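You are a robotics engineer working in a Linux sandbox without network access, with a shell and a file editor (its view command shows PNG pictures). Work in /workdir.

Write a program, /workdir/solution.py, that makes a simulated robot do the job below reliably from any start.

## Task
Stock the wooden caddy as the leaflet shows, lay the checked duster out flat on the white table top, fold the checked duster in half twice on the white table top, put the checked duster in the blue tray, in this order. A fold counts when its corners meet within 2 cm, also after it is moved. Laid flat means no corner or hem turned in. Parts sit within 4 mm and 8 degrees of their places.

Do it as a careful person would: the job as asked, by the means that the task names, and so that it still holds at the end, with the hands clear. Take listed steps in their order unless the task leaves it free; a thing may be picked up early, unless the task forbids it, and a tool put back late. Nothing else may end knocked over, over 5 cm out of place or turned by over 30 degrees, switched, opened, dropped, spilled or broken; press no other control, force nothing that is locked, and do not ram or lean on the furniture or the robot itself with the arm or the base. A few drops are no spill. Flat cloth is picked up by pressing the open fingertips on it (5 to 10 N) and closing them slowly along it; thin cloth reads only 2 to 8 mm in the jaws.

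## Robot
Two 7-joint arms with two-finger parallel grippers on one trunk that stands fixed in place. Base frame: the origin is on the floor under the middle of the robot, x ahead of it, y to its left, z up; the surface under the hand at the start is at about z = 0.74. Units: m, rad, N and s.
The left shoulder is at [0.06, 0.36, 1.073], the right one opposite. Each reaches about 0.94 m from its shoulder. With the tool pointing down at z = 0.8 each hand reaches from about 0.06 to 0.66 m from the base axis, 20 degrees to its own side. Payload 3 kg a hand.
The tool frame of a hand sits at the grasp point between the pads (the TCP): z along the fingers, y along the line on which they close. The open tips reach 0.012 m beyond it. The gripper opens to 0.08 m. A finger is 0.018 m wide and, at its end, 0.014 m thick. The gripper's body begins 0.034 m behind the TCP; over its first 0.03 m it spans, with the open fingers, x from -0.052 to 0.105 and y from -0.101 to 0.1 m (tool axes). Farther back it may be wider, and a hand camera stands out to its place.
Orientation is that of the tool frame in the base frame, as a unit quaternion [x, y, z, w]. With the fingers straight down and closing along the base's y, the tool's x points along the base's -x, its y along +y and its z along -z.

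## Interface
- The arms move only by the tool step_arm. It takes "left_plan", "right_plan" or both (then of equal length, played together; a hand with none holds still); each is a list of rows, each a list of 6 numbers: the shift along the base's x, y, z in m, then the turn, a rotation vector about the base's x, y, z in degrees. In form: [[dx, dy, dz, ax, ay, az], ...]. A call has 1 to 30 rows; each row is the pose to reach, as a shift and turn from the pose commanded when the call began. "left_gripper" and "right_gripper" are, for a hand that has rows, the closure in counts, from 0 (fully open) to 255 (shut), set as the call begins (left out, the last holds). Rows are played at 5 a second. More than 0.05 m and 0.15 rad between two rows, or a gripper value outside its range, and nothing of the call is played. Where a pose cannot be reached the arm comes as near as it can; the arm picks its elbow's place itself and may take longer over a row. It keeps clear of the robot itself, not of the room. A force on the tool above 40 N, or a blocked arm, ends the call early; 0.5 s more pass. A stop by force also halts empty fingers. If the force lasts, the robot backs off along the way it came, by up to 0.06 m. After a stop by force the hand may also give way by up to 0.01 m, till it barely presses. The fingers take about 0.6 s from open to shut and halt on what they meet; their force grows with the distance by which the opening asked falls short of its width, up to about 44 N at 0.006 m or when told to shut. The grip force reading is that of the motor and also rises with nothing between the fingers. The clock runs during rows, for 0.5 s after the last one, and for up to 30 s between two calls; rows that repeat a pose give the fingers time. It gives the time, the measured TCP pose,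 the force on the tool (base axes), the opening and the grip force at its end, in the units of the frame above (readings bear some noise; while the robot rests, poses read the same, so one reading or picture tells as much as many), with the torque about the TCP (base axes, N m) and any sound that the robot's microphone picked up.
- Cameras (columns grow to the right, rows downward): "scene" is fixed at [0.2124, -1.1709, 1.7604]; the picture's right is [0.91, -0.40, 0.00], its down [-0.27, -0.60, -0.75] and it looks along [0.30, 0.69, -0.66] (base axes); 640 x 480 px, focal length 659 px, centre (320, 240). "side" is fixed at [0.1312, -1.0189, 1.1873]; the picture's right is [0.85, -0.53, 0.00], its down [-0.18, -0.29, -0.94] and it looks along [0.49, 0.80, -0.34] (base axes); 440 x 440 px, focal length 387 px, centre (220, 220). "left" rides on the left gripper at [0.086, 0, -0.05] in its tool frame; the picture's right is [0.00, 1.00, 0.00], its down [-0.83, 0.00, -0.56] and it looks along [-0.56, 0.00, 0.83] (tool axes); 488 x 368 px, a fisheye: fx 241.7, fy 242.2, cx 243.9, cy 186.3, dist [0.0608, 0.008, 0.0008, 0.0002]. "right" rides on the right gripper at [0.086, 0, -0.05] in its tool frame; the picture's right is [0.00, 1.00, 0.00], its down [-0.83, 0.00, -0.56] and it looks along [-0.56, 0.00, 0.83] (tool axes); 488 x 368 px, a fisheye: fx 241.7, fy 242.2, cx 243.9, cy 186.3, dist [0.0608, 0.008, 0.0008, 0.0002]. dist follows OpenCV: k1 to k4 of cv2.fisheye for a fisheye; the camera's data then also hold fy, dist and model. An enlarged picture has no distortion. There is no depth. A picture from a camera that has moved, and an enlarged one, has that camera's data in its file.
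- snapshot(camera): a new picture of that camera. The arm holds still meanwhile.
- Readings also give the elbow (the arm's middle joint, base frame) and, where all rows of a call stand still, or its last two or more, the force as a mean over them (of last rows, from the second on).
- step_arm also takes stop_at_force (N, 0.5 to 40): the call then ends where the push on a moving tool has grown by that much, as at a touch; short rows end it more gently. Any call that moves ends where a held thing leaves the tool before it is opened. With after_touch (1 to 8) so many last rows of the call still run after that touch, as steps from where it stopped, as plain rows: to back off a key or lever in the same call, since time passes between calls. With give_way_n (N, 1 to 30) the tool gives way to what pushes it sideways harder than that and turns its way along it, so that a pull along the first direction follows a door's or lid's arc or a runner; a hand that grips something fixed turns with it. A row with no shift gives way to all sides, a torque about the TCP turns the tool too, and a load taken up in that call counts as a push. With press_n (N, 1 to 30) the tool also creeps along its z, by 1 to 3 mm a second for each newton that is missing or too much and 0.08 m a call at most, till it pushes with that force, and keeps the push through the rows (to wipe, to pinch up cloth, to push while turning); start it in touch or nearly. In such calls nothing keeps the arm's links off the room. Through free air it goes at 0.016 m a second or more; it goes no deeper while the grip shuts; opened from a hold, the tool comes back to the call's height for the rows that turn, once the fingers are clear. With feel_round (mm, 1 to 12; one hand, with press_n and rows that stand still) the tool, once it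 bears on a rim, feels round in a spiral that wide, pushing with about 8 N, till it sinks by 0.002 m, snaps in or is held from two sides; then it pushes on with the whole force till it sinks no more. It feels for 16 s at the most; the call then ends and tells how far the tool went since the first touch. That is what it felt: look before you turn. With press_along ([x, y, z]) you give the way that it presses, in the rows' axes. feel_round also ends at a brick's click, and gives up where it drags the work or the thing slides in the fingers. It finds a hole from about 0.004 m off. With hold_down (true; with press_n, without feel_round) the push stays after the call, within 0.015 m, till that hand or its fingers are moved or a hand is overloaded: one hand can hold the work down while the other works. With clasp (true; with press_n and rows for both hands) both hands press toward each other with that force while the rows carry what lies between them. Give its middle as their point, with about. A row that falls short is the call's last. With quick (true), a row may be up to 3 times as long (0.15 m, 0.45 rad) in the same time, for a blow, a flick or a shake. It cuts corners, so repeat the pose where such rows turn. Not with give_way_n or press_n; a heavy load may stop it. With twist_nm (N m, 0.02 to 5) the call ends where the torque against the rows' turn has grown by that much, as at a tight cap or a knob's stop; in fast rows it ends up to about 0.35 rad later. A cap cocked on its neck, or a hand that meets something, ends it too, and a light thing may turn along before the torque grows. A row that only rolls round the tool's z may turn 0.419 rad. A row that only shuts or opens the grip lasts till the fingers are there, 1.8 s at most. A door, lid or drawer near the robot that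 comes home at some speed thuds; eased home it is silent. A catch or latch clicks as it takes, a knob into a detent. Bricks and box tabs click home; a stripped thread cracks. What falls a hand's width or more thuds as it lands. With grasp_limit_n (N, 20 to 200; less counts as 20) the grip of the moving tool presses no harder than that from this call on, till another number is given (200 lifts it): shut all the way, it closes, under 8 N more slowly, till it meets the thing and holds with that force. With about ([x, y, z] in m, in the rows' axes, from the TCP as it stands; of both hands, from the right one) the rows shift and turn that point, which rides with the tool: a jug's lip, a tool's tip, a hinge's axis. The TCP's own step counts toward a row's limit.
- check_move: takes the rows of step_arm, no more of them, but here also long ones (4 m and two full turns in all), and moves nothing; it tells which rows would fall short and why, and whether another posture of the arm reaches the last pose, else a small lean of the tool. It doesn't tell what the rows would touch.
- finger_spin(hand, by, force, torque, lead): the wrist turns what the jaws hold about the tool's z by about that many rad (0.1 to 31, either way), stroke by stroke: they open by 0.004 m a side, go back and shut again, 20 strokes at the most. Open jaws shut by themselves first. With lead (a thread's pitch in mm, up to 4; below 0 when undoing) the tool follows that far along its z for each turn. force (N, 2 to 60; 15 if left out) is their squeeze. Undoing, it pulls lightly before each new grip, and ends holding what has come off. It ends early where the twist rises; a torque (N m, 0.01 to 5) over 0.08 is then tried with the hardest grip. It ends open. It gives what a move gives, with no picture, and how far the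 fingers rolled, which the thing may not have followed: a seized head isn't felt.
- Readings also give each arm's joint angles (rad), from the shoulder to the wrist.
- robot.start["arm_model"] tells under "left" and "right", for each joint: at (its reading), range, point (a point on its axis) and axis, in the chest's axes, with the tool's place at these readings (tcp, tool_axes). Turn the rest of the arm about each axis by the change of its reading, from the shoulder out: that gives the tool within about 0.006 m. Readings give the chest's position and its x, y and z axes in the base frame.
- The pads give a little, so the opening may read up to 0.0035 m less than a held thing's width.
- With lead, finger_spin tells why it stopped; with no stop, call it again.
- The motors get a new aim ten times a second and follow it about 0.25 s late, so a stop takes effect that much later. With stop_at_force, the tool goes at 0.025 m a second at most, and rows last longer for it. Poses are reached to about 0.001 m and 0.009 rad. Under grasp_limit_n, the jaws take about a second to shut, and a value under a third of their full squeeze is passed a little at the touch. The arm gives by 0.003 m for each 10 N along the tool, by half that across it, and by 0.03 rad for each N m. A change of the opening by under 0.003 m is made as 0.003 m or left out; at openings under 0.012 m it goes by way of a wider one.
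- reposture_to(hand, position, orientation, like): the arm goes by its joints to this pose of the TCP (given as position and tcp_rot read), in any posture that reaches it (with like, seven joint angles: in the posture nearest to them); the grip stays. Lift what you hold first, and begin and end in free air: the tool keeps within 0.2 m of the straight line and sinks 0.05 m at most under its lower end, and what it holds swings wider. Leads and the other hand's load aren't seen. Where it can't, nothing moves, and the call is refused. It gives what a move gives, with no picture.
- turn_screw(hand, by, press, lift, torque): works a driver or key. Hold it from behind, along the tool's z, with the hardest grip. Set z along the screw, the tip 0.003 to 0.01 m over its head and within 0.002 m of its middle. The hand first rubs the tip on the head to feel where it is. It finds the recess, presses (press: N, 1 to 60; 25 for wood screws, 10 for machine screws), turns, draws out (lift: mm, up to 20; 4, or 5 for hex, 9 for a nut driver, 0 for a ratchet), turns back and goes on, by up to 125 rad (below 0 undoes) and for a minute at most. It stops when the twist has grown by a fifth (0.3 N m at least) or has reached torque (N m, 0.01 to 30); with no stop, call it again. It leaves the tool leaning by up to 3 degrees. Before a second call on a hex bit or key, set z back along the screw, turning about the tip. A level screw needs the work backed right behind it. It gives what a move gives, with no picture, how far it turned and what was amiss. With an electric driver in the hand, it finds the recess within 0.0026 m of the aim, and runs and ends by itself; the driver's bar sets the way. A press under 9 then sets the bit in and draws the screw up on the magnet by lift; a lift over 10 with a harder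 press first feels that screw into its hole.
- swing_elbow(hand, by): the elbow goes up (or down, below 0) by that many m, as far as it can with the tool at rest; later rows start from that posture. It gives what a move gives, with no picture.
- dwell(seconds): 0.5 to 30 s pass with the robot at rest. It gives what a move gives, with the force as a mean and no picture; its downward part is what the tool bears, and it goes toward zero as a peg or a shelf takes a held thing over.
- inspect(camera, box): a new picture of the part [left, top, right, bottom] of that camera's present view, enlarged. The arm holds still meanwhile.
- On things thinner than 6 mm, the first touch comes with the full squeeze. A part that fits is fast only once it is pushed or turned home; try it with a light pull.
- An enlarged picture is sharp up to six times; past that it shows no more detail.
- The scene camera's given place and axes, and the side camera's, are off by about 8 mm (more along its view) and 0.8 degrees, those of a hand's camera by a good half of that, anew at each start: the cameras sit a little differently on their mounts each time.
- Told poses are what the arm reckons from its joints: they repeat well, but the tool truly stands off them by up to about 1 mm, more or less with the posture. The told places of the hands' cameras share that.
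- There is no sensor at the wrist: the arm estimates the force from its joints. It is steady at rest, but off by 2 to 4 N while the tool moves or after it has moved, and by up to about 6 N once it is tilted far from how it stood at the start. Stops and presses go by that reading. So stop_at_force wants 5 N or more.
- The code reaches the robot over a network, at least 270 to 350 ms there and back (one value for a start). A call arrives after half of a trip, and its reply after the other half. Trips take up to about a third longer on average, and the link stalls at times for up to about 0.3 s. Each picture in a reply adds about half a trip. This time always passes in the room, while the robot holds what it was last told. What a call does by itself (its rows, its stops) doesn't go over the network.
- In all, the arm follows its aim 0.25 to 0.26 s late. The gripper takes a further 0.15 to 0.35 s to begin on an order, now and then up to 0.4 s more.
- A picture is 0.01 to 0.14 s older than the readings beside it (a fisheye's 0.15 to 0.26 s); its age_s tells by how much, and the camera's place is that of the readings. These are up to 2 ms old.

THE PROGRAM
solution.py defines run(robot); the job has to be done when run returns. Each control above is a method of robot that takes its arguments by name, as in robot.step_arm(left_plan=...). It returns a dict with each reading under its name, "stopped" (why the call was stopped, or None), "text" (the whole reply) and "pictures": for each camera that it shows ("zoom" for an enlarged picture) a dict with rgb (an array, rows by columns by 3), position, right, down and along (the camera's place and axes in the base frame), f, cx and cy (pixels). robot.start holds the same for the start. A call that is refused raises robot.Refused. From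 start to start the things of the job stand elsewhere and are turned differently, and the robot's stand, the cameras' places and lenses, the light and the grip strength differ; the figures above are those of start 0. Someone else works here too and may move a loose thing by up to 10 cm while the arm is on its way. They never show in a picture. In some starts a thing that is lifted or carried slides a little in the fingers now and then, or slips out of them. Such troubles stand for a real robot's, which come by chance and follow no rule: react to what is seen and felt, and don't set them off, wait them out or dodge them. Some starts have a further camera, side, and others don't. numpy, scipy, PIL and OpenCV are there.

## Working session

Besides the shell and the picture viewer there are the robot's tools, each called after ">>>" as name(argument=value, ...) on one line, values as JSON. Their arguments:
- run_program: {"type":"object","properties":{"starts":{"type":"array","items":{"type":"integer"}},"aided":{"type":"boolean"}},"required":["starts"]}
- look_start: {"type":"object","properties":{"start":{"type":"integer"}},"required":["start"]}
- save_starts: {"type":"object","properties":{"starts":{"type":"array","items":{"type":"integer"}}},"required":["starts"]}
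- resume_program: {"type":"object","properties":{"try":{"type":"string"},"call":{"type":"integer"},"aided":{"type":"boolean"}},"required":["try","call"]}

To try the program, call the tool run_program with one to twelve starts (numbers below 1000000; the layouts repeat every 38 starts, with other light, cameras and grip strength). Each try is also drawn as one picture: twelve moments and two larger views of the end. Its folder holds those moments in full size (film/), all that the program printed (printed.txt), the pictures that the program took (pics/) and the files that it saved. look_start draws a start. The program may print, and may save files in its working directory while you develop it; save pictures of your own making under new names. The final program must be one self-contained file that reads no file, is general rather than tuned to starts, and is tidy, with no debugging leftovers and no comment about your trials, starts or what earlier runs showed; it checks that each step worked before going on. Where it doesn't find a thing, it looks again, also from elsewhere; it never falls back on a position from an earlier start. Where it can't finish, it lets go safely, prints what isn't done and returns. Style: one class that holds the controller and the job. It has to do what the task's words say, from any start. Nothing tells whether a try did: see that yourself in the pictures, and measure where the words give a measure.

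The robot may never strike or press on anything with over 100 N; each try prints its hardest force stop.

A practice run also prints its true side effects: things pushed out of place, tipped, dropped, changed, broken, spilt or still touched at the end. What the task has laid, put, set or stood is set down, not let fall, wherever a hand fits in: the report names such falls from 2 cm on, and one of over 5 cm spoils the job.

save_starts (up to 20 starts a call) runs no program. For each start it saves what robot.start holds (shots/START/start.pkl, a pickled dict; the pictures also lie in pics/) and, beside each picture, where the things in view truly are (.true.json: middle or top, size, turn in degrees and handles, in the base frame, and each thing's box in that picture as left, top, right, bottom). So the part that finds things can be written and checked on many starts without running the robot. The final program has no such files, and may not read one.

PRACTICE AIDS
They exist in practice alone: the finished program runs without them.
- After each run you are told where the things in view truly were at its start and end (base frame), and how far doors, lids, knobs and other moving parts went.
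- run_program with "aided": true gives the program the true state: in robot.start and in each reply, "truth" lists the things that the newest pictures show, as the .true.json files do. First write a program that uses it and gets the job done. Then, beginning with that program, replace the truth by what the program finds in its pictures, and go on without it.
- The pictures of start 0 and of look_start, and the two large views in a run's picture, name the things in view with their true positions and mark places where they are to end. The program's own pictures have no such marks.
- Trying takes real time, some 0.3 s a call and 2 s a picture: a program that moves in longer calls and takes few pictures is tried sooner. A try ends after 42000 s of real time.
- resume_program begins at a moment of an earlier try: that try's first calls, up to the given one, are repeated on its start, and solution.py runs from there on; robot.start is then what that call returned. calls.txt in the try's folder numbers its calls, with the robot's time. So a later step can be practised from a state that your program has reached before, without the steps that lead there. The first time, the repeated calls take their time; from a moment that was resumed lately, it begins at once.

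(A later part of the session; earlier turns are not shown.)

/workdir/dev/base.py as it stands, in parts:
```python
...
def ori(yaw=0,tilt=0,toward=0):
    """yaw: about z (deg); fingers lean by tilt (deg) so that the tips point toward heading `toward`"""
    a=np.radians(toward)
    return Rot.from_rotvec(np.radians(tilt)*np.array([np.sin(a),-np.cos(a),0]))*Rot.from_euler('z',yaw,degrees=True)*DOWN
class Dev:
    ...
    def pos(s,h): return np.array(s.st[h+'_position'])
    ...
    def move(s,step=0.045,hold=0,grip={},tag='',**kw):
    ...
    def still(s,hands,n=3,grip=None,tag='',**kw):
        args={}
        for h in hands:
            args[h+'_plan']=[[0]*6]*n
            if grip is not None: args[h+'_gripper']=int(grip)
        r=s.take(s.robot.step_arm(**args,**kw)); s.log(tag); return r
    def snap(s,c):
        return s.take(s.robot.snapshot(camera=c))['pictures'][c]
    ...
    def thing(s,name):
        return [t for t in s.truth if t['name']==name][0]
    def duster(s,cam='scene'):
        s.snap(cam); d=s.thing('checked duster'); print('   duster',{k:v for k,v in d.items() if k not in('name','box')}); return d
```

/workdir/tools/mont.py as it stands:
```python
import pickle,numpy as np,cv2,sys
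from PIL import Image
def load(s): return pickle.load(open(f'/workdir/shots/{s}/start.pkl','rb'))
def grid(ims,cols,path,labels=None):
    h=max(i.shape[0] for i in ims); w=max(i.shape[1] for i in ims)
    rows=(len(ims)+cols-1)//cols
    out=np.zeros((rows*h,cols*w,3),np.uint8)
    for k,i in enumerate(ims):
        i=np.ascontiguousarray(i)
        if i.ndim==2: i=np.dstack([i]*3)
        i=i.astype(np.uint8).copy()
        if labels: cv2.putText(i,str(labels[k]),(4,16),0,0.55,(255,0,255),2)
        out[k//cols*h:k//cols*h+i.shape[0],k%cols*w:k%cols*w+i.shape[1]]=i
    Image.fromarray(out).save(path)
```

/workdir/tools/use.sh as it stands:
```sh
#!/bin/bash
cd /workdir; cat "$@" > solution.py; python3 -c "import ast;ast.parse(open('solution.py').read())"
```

>>> run_program(starts=[5,20], aided=true)

```text
start 5: the program ran to its end; ended at 25 s after 13 calls; force stops 0; side effects: sk cloth is still touched; picture: runs/005_start5/film.png
truly, at the start (base frame, m): wooden caddy middle [0.595, 0.379, 0.78], turned -82.0 degrees; white sleeving spool middle [0.334, 0.58, 0.762], turned -145.0 degrees; red sleeving spool middle [0.449, 0.473, 0.762], turned 17.0 degrees; yellow sleeving spool middle [0.45, 0.156, 0.762], turned 157.0 degrees; green sleeving spool middle [0.614, 0.159, 0.762], turned -115.0 degrees; blue terminal pot middle [0.708, 0.396, 0.764], turned 133.0 degrees; red terminal pot middle [0.387, 0.356, 0.764], turned -95.0 degrees; yellow terminal pot middle [0.577, 0.635, 0.764], turned -25.0 degrees; amber tape roll middle [0.343, 0.494, 0.749], turned 33.0 degrees; amber tape roll middle [0.439, 0.281, 0.749], turned -18.0 degrees; amber tape roll middle [0.466, 0.561, 0.749], turned -126.0 degrees; checked duster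 middle [0.554, -0.072, 0.763], its own corners [[0.478, 0.021, 0.748], [0.55, -0.04, 0.741], [0.649, -0.096, 0.741], [0.51, -0.114, 0.748]], 18% lying open; white table top top [0.704, -0.002, 0.74], turned -83.0 degrees; tray top [0.678, -0.403, 0.744], turned -59.0 degrees
truly, at the end (base frame, m): wooden caddy middle [0.595, 0.379, 0.78], turned -82.0 degrees; white sleeving spool middle [0.334, 0.58, 0.762], turned -145.0 degrees; red sleeving spool middle [0.449, 0.473, 0.762], turned 17.0 degrees; yellow sleeving spool middle [0.45, 0.156, 0.762], turned 157.0 degrees; green sleeving spool middle [0.614, 0.159, 0.762], turned -115.0 degrees; blue terminal pot middle [0.708, 0.396, 0.764], turned 133.0 degrees; red terminal pot middle [0.387, 0.356, 0.764], turned -95.0 degrees; yellow terminal pot middle [0.577, 0.635, 0.764], turned -25.0 degrees; amber tape roll middle [0.343, 0.494, 0.749], turned 33.0 degrees; amber tape roll middle [0.439, 0.281, 0.749], turned -18.0 degrees; amber tape roll middle [0.466, 0.561, 0.749], turned -126.0 degrees; checked duster middle [0.557, -0.074, 1.1], its own corners [[0.444, -0.066, 0.985], [0.574, -0.063, 0.985], [0.614, -0.109, 1.012], [0.566, -0.077, 1.054]], 11% lying open; white table top top [0.704, -0.002, 0.74], turned -83.0 degrees; tray top [0.678, -0.403, 0.744], turned -59.0 degrees
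e commanded pose now lies on the row's line, as far along as the tool got
  13.7/   85  l p[0.35, 0.3498, 1.0497] f[0.1, 0.3, -1.1] w0.0799 g0.0 r p[0.5546, -0.0719, 0.7578] f[0.6, -0.2, 3.8] w0.0071 g14.8 None
t: 13.7
left_position: [0.35, 0.3498, 1.0497]
left_tcp_rot: [0.0, 1.0, 0.0, 0.0]
left_contact_force: [0.1, 0.3, -1.1]
left_mean force: [0.1, 0.35, -1.19]
left_wrist_torque: [0.2, 0.04, 0.06]
left_gripper_width: 0.0799
left_grip_force: 0.0
left_joint angles: [0.03, -0.84, 0.005, 2.85, 0.003, 1.131, 0.031]
left_elbow: [-0.1201, 0.3652, 1.345]
right_position: [0.5546, -0.0719, 0.7578]
right_tcp_rot: [0.0, 1.0, -0.001, 0.001]
right_contact_force: [0.6, -0.2, 3.8]
right_mean force: [0.43, -0.01, 3.67]
right_wrist_torque: [-0.07, -0.01, 0.16]
right_gripper_width: 0.0071
right_grip_force: 14.8
right_joint angles: [0.696, 0.632, -0.15, 2.091, 0.209, 0.431, 0.384]
right_elbow: [0.2619, -0.2079, 1.28]
right joints allow a turn about the tool's z of: [2.269, -4.887]
chest position: [-0.0001, 0.0002, 1.0729]
chest axes: [[1.0, 0.0, 0.0001], [0.0, 1.0, 0.0], [-0.0001, 0.0, 1.0]]
  16.4/  111  l p[0.3502, 0.3498, 1.0497] f[0.5, 1.1, -0.1] w0.0799 g0.1 r p[0.553, -0.0723, 1.1487] f[-1.0, 0.4, -0.7] w0.0064 g12.6 None
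   duster {'centre': [0.557, -0.077, 1.101], 'corners': [[0.633, -0.045, 1.099], [0.511, -0.021, 1.001], [0.445, -0.073, 0.985], [0.627, -0.144, 1.038]], 'top_z': 1.183, 'own_corners': [[0.445, -0.073, 0.985], [0.572, -0.069, 0.986], [0.617, -0.112, 1.014], [0.566, -0.079, 1.055]], 'lies_open': 0.11}
   duster {'centre': [0.556, -0.076, 1.101], 'corners': [[0.634, -0.045, 1.099], [0.508, -0.017, 1.003], [0.444, -0.067, 0.986], [0.626, -0.142, 1.037]], 'top_z': 1.183, 'own_corners': [[0.444, -0.067, 0.986], [0.574, -0.064, 0.986], [0.614, -0.11, 1.013], [0.566, -0.078, 1.055]], 'lies_open': 0.11}
  20.6/  146  l p[0.3501, 0.3498, 1.0496] f[0.2, 1.0, -0.2] w0.0799 g0.0 r p[0.5531, -0.0724, 1.1491] f[-1.0, -0.2, 0.3] w0.0064 g12.7 None
  24.4/  175  l p[0.4447, 0.2498, 0.9568] f[-0.7, -1.7, -0.7] w0.0799 g0.0 r p[0.553, -0.0706, 1.1484] f[-1.1, 0.9, 0.5] w0.0064 g12.9 stopped in row 8 (left hand): the arm was blocked; the commanded pose is now the measured one
   duster {'centre': [0.556, -0.074, 1.1], 'corners': [[0.634, -0.044, 1.098], [0.506, -0.016, 1.002], [0.444, -0.066, 0.985], [0.626, -0.141, 1.036]], 'top_z': 1.182, 'own_corners': [[0.444, -0.066, 0.985], [0.574, -0.062, 0.985], [0.614, -0.11, 1.012], [0.566, -0.077, 1.054]], 'lies_open': 0.11}

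start 20: the program ran to its end; ended at 23 s after 13 calls; force stops 0; side effects: sk cloth is still touched; picture: runs/005_start20/film.png
truly, at the start (base frame, m): wooden caddy middle [0.609, 0.328, 0.78], turned -82.0 degrees; white sleeving spool middle [0.353, 0.588, 0.762], turned -102.0 degrees; red sleeving spool middle [0.316, 0.334, 0.762], turned -40.0 degrees; yellow sleeving spool middle [0.381, 0.405, 0.762], turned -83.0 degrees; green sleeving spool middle [0.478, 0.266, 0.762], turned -59.0 degrees; blue terminal pot middle [0.569, 0.145, 0.764], turned -135.0 degrees; red terminal pot middle [0.498, 0.508, 0.764], turned 35.0 degrees; yellow terminal pot middle [0.647, 0.573, 0.764], turned 140.0 degrees; amber tape roll middle [0.466, 0.42, 0.749], turned -86.0 degrees; amber tape roll middle [0.396, 0.147, 0.749], turned 26.0 degrees; amber tape roll middle [0.486, 0.582, 0.749], turned 87.0 degrees; checked duster middle [0.544, -0.079, 0.766], its own corners [[0.456, -0.014, 0.741], [0.537, -0.074, 0.741], [0.644, -0.141, 0.743], [0.486, -0.14, 0.745]], 19% lying open; white table top top [0.669, -0.027, 0.74], turned -87.0 degrees; tray top [0.543, -0.353, 0.744], turned -76.0 degrees
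truly, at the end (base frame, m): wooden caddy middle [0.609, 0.328, 0.78], turned -82.0 degrees; white sleeving spool middle [0.353, 0.588, 0.762], turned -102.0 degrees; red sleeving spool middle [0.316, 0.334, 0.762], turned -40.0 degrees; yellow sleeving spool middle [0.381, 0.405, 0.762], turned -83.0 degrees; green sleeving spool middle [0.478, 0.266, 0.762], turned -59.0 degrees; blue terminal pot middle [0.569, 0.145, 0.764], turned -135.0 degrees; red terminal pot middle [0.498, 0.508, 0.764], turned 35.0 degrees; yellow terminal pot middle [0.647, 0.573, 0.764], turned 140.0 degrees; amber tape roll middle [0.466, 0.42, 0.749], turned -86.0 degrees; amber tape roll middle [0.396, 0.147, 0.749], turned 26.0 degrees; amber tape roll middle [0.486, 0.582, 0.749], turned 87.0 degrees; checked duster middle [0.544, -0.088, 1.121], its own corners [[0.442, -0.101, 1.044], [0.539, -0.081, 1.126], [0.59, -0.113, 0.977], [0.504, -0.119, 1.112]], 12% lying open; white table top top [0.669, -0.027, 0.74], turned -87.0 degrees; tray top [0.543, -0.353, 0.744], turned -76.0 degrees; caddy leaflet middle [0.844, 0.382, 0.873], turned -87.0 degrees
ed in row 3 (right hand): the force on the tool changed by as much as was asked; the commanded pose now lies on the row's line, as far along as the tool got
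  10.9/   53  l p[0.3497, 0.35, 1.0502] f[-0.5, 0.5, 0.1] w0.0799 g0.0 r p[0.5445, -0.0777, 0.7614] f[-0.1, 2.0, 6.8] w0.014 g22.2 None
t: 10.9
left_position: [0.3497, 0.35, 1.0502]
left_tcp_rot: [0.001, 1.0, 0.001, 0.001]
left_contact_force: [-0.5, 0.5, 0.1]
left_mean force: [-0.57, 0.37, 0.0]
left_wrist_torque: [-0.04, -0.14, 0.0]
left_gripper_width: 0.0799
left_grip_force: 0.0
left_joint angles: [-0.07, -0.848, 0.101, 2.85, 0.082, 1.136, -0.038]
left_elbow: [-0.122, 0.339, 1.3439]
right_position: [0.5445, -0.0777, 0.7614]
right_tcp_rot: [-0.001, 1.0, 0.002, 0.002]
right_contact_force: [-0.1, 2.0, 6.8]
right_mean force: [0.52, 1.72, 3.55]
right_wrist_torque: [-0.18, -0.01, -0.08]
right_gripper_width: 0.014
right_grip_force: 22.2
right_joint angles: [0.466, 0.595, 0.052, 2.143, -0.072, 0.4, 0.576]
right_elbow: [0.2771, -0.2461, 1.2892]
right joints allow a turn about the tool's z of: [2.269, -4.887]
chest position: [-0.0001, 0.0001, 1.0731]
chest axes: [[1.0, 0.0, 0.0001], [0.0, 1.0, 0.0], [-0.0001, 0.0, 1.0]]
  14.3/   94  l p[0.3497, 0.3501, 1.0502] f[-0.3, -0.2, -0.7] w0.0799 g0.0 r p[0.5444, -0.0797, 1.1455] f[0.1, 0.9, 0.3] w0.009 g22.2 None
   duster {'centre': [0.545, -0.089, 1.122], 'corners': [[0.632, -0.119, 1.099], [0.489, -0.034, 1.115], [0.432, -0.087, 1.085], [0.547, -0.169, 1.098]], 'top_z': 1.18, 'own_corners': [[0.443, -0.101, 1.044], [0.539, -0.082, 1.126], [0.591, -0.113, 0.977], [0.505, -0.12, 1.112]], 'lies_open': 0.12}
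   duster {'centre': [0.545, -0.089, 1.122], 'corners': [[0.632, -0.119, 1.099], [0.489, -0.034, 1.115], [0.432, -0.088, 1.085], [0.546, -0.169, 1.098]], 'top_z': 1.179, 'own_corners': [[0.442, -0.102, 1.044], [0.539, -0.082, 1.126], [0.591, -0.113, 0.977], [0.505, -0.12, 1.112]], 'lies_open': 0.12}
  18.7/  144  l p[0.3495, 0.3501, 1.0503] f[-0.6, -0.3, -0.6] w0.0799 g0.0 r p[0.544, -0.0802, 1.1463] f[-0.3, 0.9, 0.0] w0.009 g22.0 None
  21.8/  171  l p[0.4502, 0.25, 0.9501] f[1.0, 1.0, -0.6] w0.0799 g0.0 r p[0.5435, -0.08, 1.1461] f[-0.8, -0.3, -1.2] w0.009 g22.6 None
   duster {'centre': [0.544, -0.088, 1.121], 'corners': [[0.632, -0.118, 1.098], [0.489, -0.033, 1.114], [0.432, -0.087, 1.084], [0.546, -0.168, 1.098]], 'top_z': 1.179, 'own_corners': [[0.442, -0.101, 1.043], [0.539, -0.081, 1.126], [0.59, -0.112, 0.977], [0.504, -0.119, 1.112]], 'lies_open': 0.12}
```

```bash
cd /workdir; cat runs/005_start5/calls.txt; grep -E '^ +[0-9]' runs/005_start5/printed.txt; ls runs/005_start5/pics; cat >> tools/mont.py <<'E'
def L(p): return np.array(Image.open(p).convert('RGB'))
E
cat > tools/show.py <<'E'
import sys,glob,os; sys.path.insert(0,'/workdir/tools')
from mont import *
# usage: show.py out cols scale files...
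out,cols,sc=sys.argv[1],int(sys.argv[2]),float(sys.argv[3])
fs=sys.argv[4:]
ims=[L(f) for f in fs]
ims=[i[::-1,::-1] if ('left' in os.path.basename(f) or 'right' in os.path.basename(f)) else i for i,f in zip(ims,fs)]
if sc!=1: ims=[cv2.resize(i,None,fx=sc,fy=sc,interpolation=cv2.INTER_AREA if sc<1 else cv2.INTER_CUBIC) for i in ims]
grid(ims,cols,f'/workdir/view/{out}.png',[os.path.basename(f)[:-4] for f in fs])
E
python3 tools/show.py a 3 1 runs/005_start5/pics/0{07,08,12}_*.png runs/005_start20/pics/0{07,08,12}_*.png
```

```text
1 0.2 s snapshot
2 2.5 s step_arm
3 7.5 s step_arm
4 13.7 s step_arm
5 16.4 s step_arm
6 16.6 s snapshot
7 17.1 s snapshot
8 17.6 s snapshot
9 20.6 s dwell
10 20.9 s snapshot
11 24.4 s step_arm
12 24.7 s snapshot
13 25.2 s snapshot
   2.5/    5  l p[0.3498, 0.3501, 1.0495] f[0.3, 0.6, -0.8] w0.0799 g0.1 r p[0.5537, -0.0721, 0.8494] f[-1.4, 1.3, 0.4] w0.0799 g0.1 None
   7.5/   23  l p[0.3501, 0.3498, 1.0497] f[0.1, 0.1, -1.0] w0.0799 g0.1 r p[0.5545, -0.0721, 0.7573] f[0.4, 0.9, 2.1] w0.0799 g0.0 stopped in row 3 (right hand): the force on the tool changed by as much as was asked; the commanded pose now lies on the row's line, as far along as the tool got
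  13.7/   85  l p[0.35, 0.3498, 1.0497] f[0.1, 0.3, -1.1] w0.0799 g0.0 r p[0.5546, -0.0719, 0.7578] f[0.6, -0.2, 3.8] w0.0071 g14.8 None
  16.4/  111  l p[0.3502, 0.3498, 1.0497] f[0.5, 1.1, -0.1] w0.0799 g0.1 r p[0.553, -0.0723, 1.1487] f[-1.0, 0.4, -0.7] w0.0064 g12.6 None
  20.6/  146  l p[0.3501, 0.3498, 1.0496] f[0.2, 1.0, -0.2] w0.0799 g0.0 r p[0.5531, -0.0724, 1.1491] f[-1.0, -0.2, 0.3] w0.0064 g12.7 None
  24.4/  175  l p[0.4447, 0.2498, 0.9568] f[-0.7, -1.7, -0.7] w0.0799 g0.0 r p[0.553, -0.0706, 1.1484] f[-1.1, 0.9, 0.5] w0.0064 g12.9 stopped in row 8 (left hand): the arm was blocked; the commanded pose is now the measured one
000_left.json
000_left.png
000_right.json
000_right.png
000_scene.json
000_scene.png
000_side.json
000_side.png
001_scene.json
001_scene.png
008_scene.json
008_scene.png
009_side.json
009_side.png
010_right.json
010_right.png
012_scene.json
012_scene.png
014_left.json
014_left.png
015_scene.json
015_scene.pngTraceback (most recent call last):
  File "/workdir/tools/show.py", line 6, in <module>
    ims=[L(f) for f in fs]
         ~^^^
  File "/workdir/tools/mont.py", line 15, in L
    def L(p): return np.array(Image.open(p).convert('RGB'))
                              ~~~~~~~~~~^^^
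    fp = builtins.open(filename, "rb")
FileNotFoundError: [Errno 2] No such file or directory: 'runs/005_start5/pics/007_*.png'
```

View /workdir/runs/005_start5/film.png

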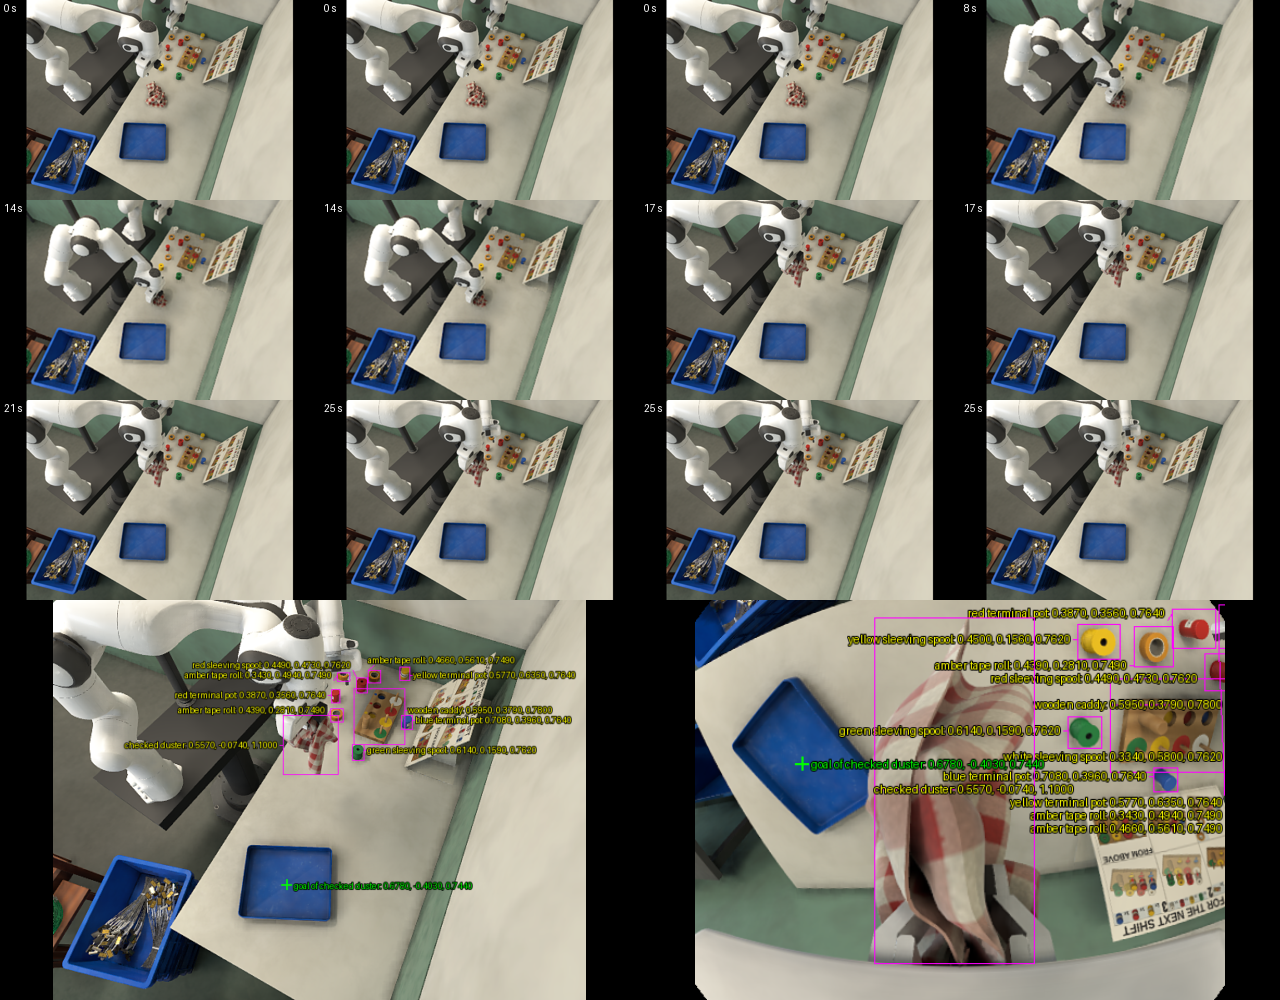

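```bash
cd /workdir; python3 tools/show.py a 3 1 runs/005_start5/pics/0{09,14,15}_*.png runs/005_start20/pics/0{09,14,15}_*.png; grep -v -E '^(left|right|chest|t:)' runs/005_start5/printed.txt | cut -c1-300
```

```text
   duster {'centre': [0.554, -0.072, 0.763], 'corners': [[0.65, -0.068, 0.755], [0.478, 0.021, 0.748], [0.461, -0.062, 0.792], [0.584, -0.164, 0.741]], 'top_z': 0.804, 'own_corners': [[0.478, 0.021, 0.748], [0.55, -0.04, 0.741], [0.649, -0.096, 0.741], [0.51, -0.114, 0.748]], 'lies_open': 0.18}
   2.5/    5  l p[0.3498, 0.3501, 1.0495] f[0.3, 0.6, -0.8] w0.0799 g0.1 r p[0.5537, -0.0721, 0.8494] f[-1.4, 1.3, 0.4] w0.0799 g0.1 None
   7.5/   23  l p[0.3501, 0.3498, 1.0497] f[0.1, 0.1, -1.0] w0.0799 g0.1 r p[0.5545, -0.0721, 0.7573] f[0.4, 0.9, 2.1] w0.0799 g0.0 stopped in row 3 (right hand): the force on the tool changed by as much as was asked; the commanded pose now lies on the row's line, as far along as the tool got
stopped in row 3 (right hand): the force on the tool changed by as much as was asked; the commanded pose now lies on the row's line, as far along as the tool got
  13.7/   85  l p[0.35, 0.3498, 1.0497] f[0.1, 0.3, -1.1] w0.0799 g0.0 r p[0.5546, -0.0719, 0.7578] f[0.6, -0.2, 3.8] w0.0071 g14.8 None
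  16.4/  111  l p[0.3502, 0.3498, 1.0497] f[0.5, 1.1, -0.1] w0.0799 g0.1 r p[0.553, -0.0723, 1.1487] f[-1.0, 0.4, -0.7] w0.0064 g12.6 None
   duster {'centre': [0.557, -0.077, 1.101], 'corners': [[0.633, -0.045, 1.099], [0.511, -0.021, 1.001], [0.445, -0.073, 0.985], [0.627, -0.144, 1.038]], 'top_z': 1.183, 'own_corners': [[0.445, -0.073, 0.985], [0.572, -0.069, 0.986], [0.617, -0.112, 1.014], [0.566, -0.079, 1.055]], 'lies_open': 0.11
   duster {'centre': [0.556, -0.076, 1.101], 'corners': [[0.634, -0.045, 1.099], [0.508, -0.017, 1.003], [0.444, -0.067, 0.986], [0.626, -0.142, 1.037]], 'top_z': 1.183, 'own_corners': [[0.444, -0.067, 0.986], [0.574, -0.064, 0.986], [0.614, -0.11, 1.013], [0.566, -0.078, 1.055]], 'lies_open': 0.11}
  20.6/  146  l p[0.3501, 0.3498, 1.0496] f[0.2, 1.0, -0.2] w0.0799 g0.0 r p[0.5531, -0.0724, 1.1491] f[-1.0, -0.2, 0.3] w0.0064 g12.7 None
  24.4/  175  l p[0.4447, 0.2498, 0.9568] f[-0.7, -1.7, -0.7] w0.0799 g0.0 r p[0.553, -0.0706, 1.1484] f[-1.1, 0.9, 0.5] w0.0064 g12.9 stopped in row 8 (left hand): the arm was blocked; the commanded pose is now the measured one
   duster {'centre': [0.556, -0.074, 1.1], 'corners': [[0.634, -0.044, 1.098], [0.506, -0.016, 1.002], [0.444, -0.066, 0.985], [0.626, -0.141, 1.036]], 'top_z': 1.182, 'own_corners': [[0.444, -0.066, 0.985], [0.574, -0.062, 0.985], [0.614, -0.11, 1.012], [0.566, -0.077, 1.054]], 'lies_open': 0.11}
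```

View /workdir/view/a.png

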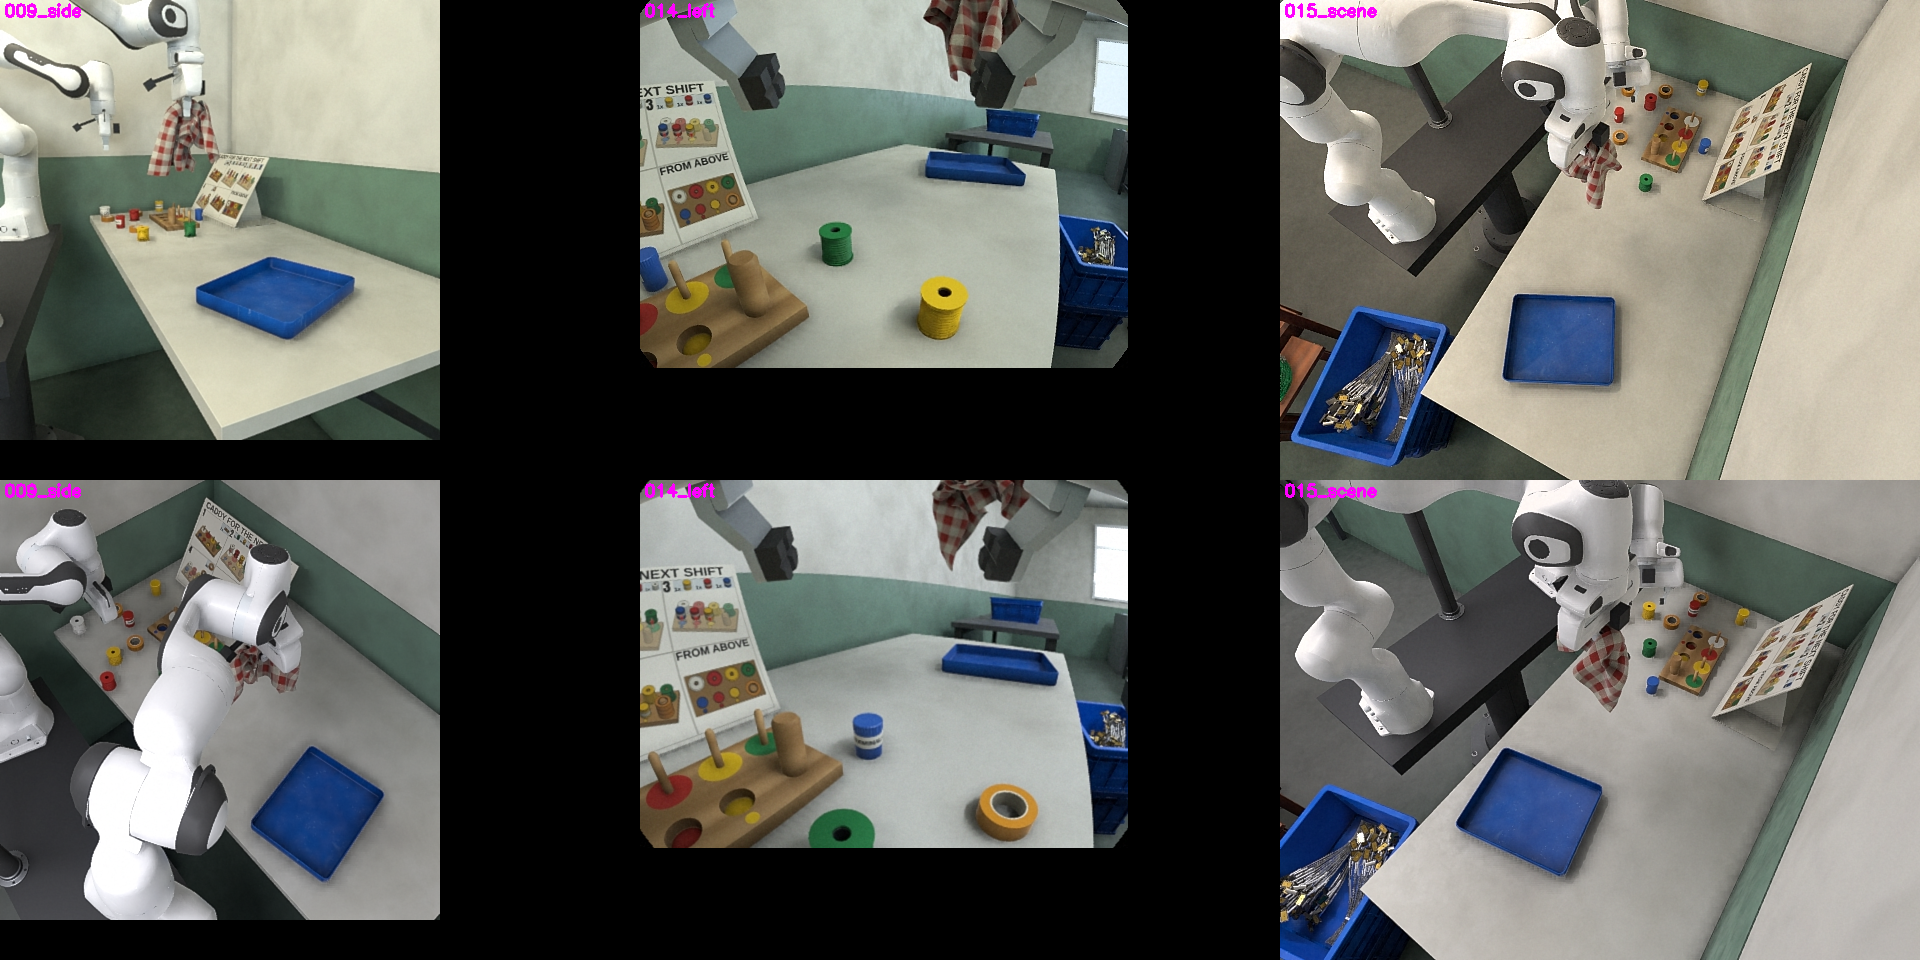

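```bash
cd /workdir; cat >> dev/base.py <<'E'
    def pinch(s,h,xy,yaw,open_mm=40,press=7,z0=0.80,tilt=0,toward=0):
        R=ori(yaw,tilt,toward); g=int(255*(1-open_mm/80))
        s.move(**{h:[((xy[0],xy[1],max(z0,0.80)),R),((xy[0],xy[1],0.757),R)]},grip={h:g},tag='down')
        s.still([h],4,press_n=press,tag='press')
        s.still([h],1,255,press_n=press,tag='shut')
def wrap(a,lo): return (a-lo)%180+lo
E
cat > dev/e2.py <<'E'
def run(robot):
    s=Dev(robot)
    d=s.thing('checked duster')
    c=np.array(d['centre']); C=np.array(d['own_corners'])
    k=np.argmax(np.linalg.norm(C[:,:2]-c[:2],axis=1))
    u=(C[k]-c)[:2]; u/=np.linalg.norm(u)
    p=C[k,:2]-0.015*u
    yaw=wrap(np.degrees(np.arctan2(u[1],u[0])),-70)
    s.move(right=((p[0],p[1],0.88),ori(yaw)),left=((0.42,0.36,1.1),ori()))
    s.snap('right')
    s.pinch('right',p,yaw)
    s.snap('right')
    y=c[1]
    s.move(right=[((p[0],p[1],0.9),None),((0.68,y,1.25),ori())],left=[(None,None),((0.42,0.30,1.12),ori(-50,45,-50))],hold=3)
    s.duster(); s.snap('side'); s.snap('right'); s.snap('left')
    d=s.thing('checked duster'); H=s.pos('right')[2]-min(c[2] for c in d['own_corners']); print('hang',H)
    s.move(right=[((0.78,y,1.25),None),((0.78,y,0.74+H),None),((0.78-H*0.9,y,0.80),None)],left=[((0.42,0.36,1.1),ori()),(None,None),(None,None)],step=0.03)
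    s.duster(); s.snap('side'); s.snap('right')
E
tools/use.sh dev/base.py dev/e2.py
```

```text
(no output)
```

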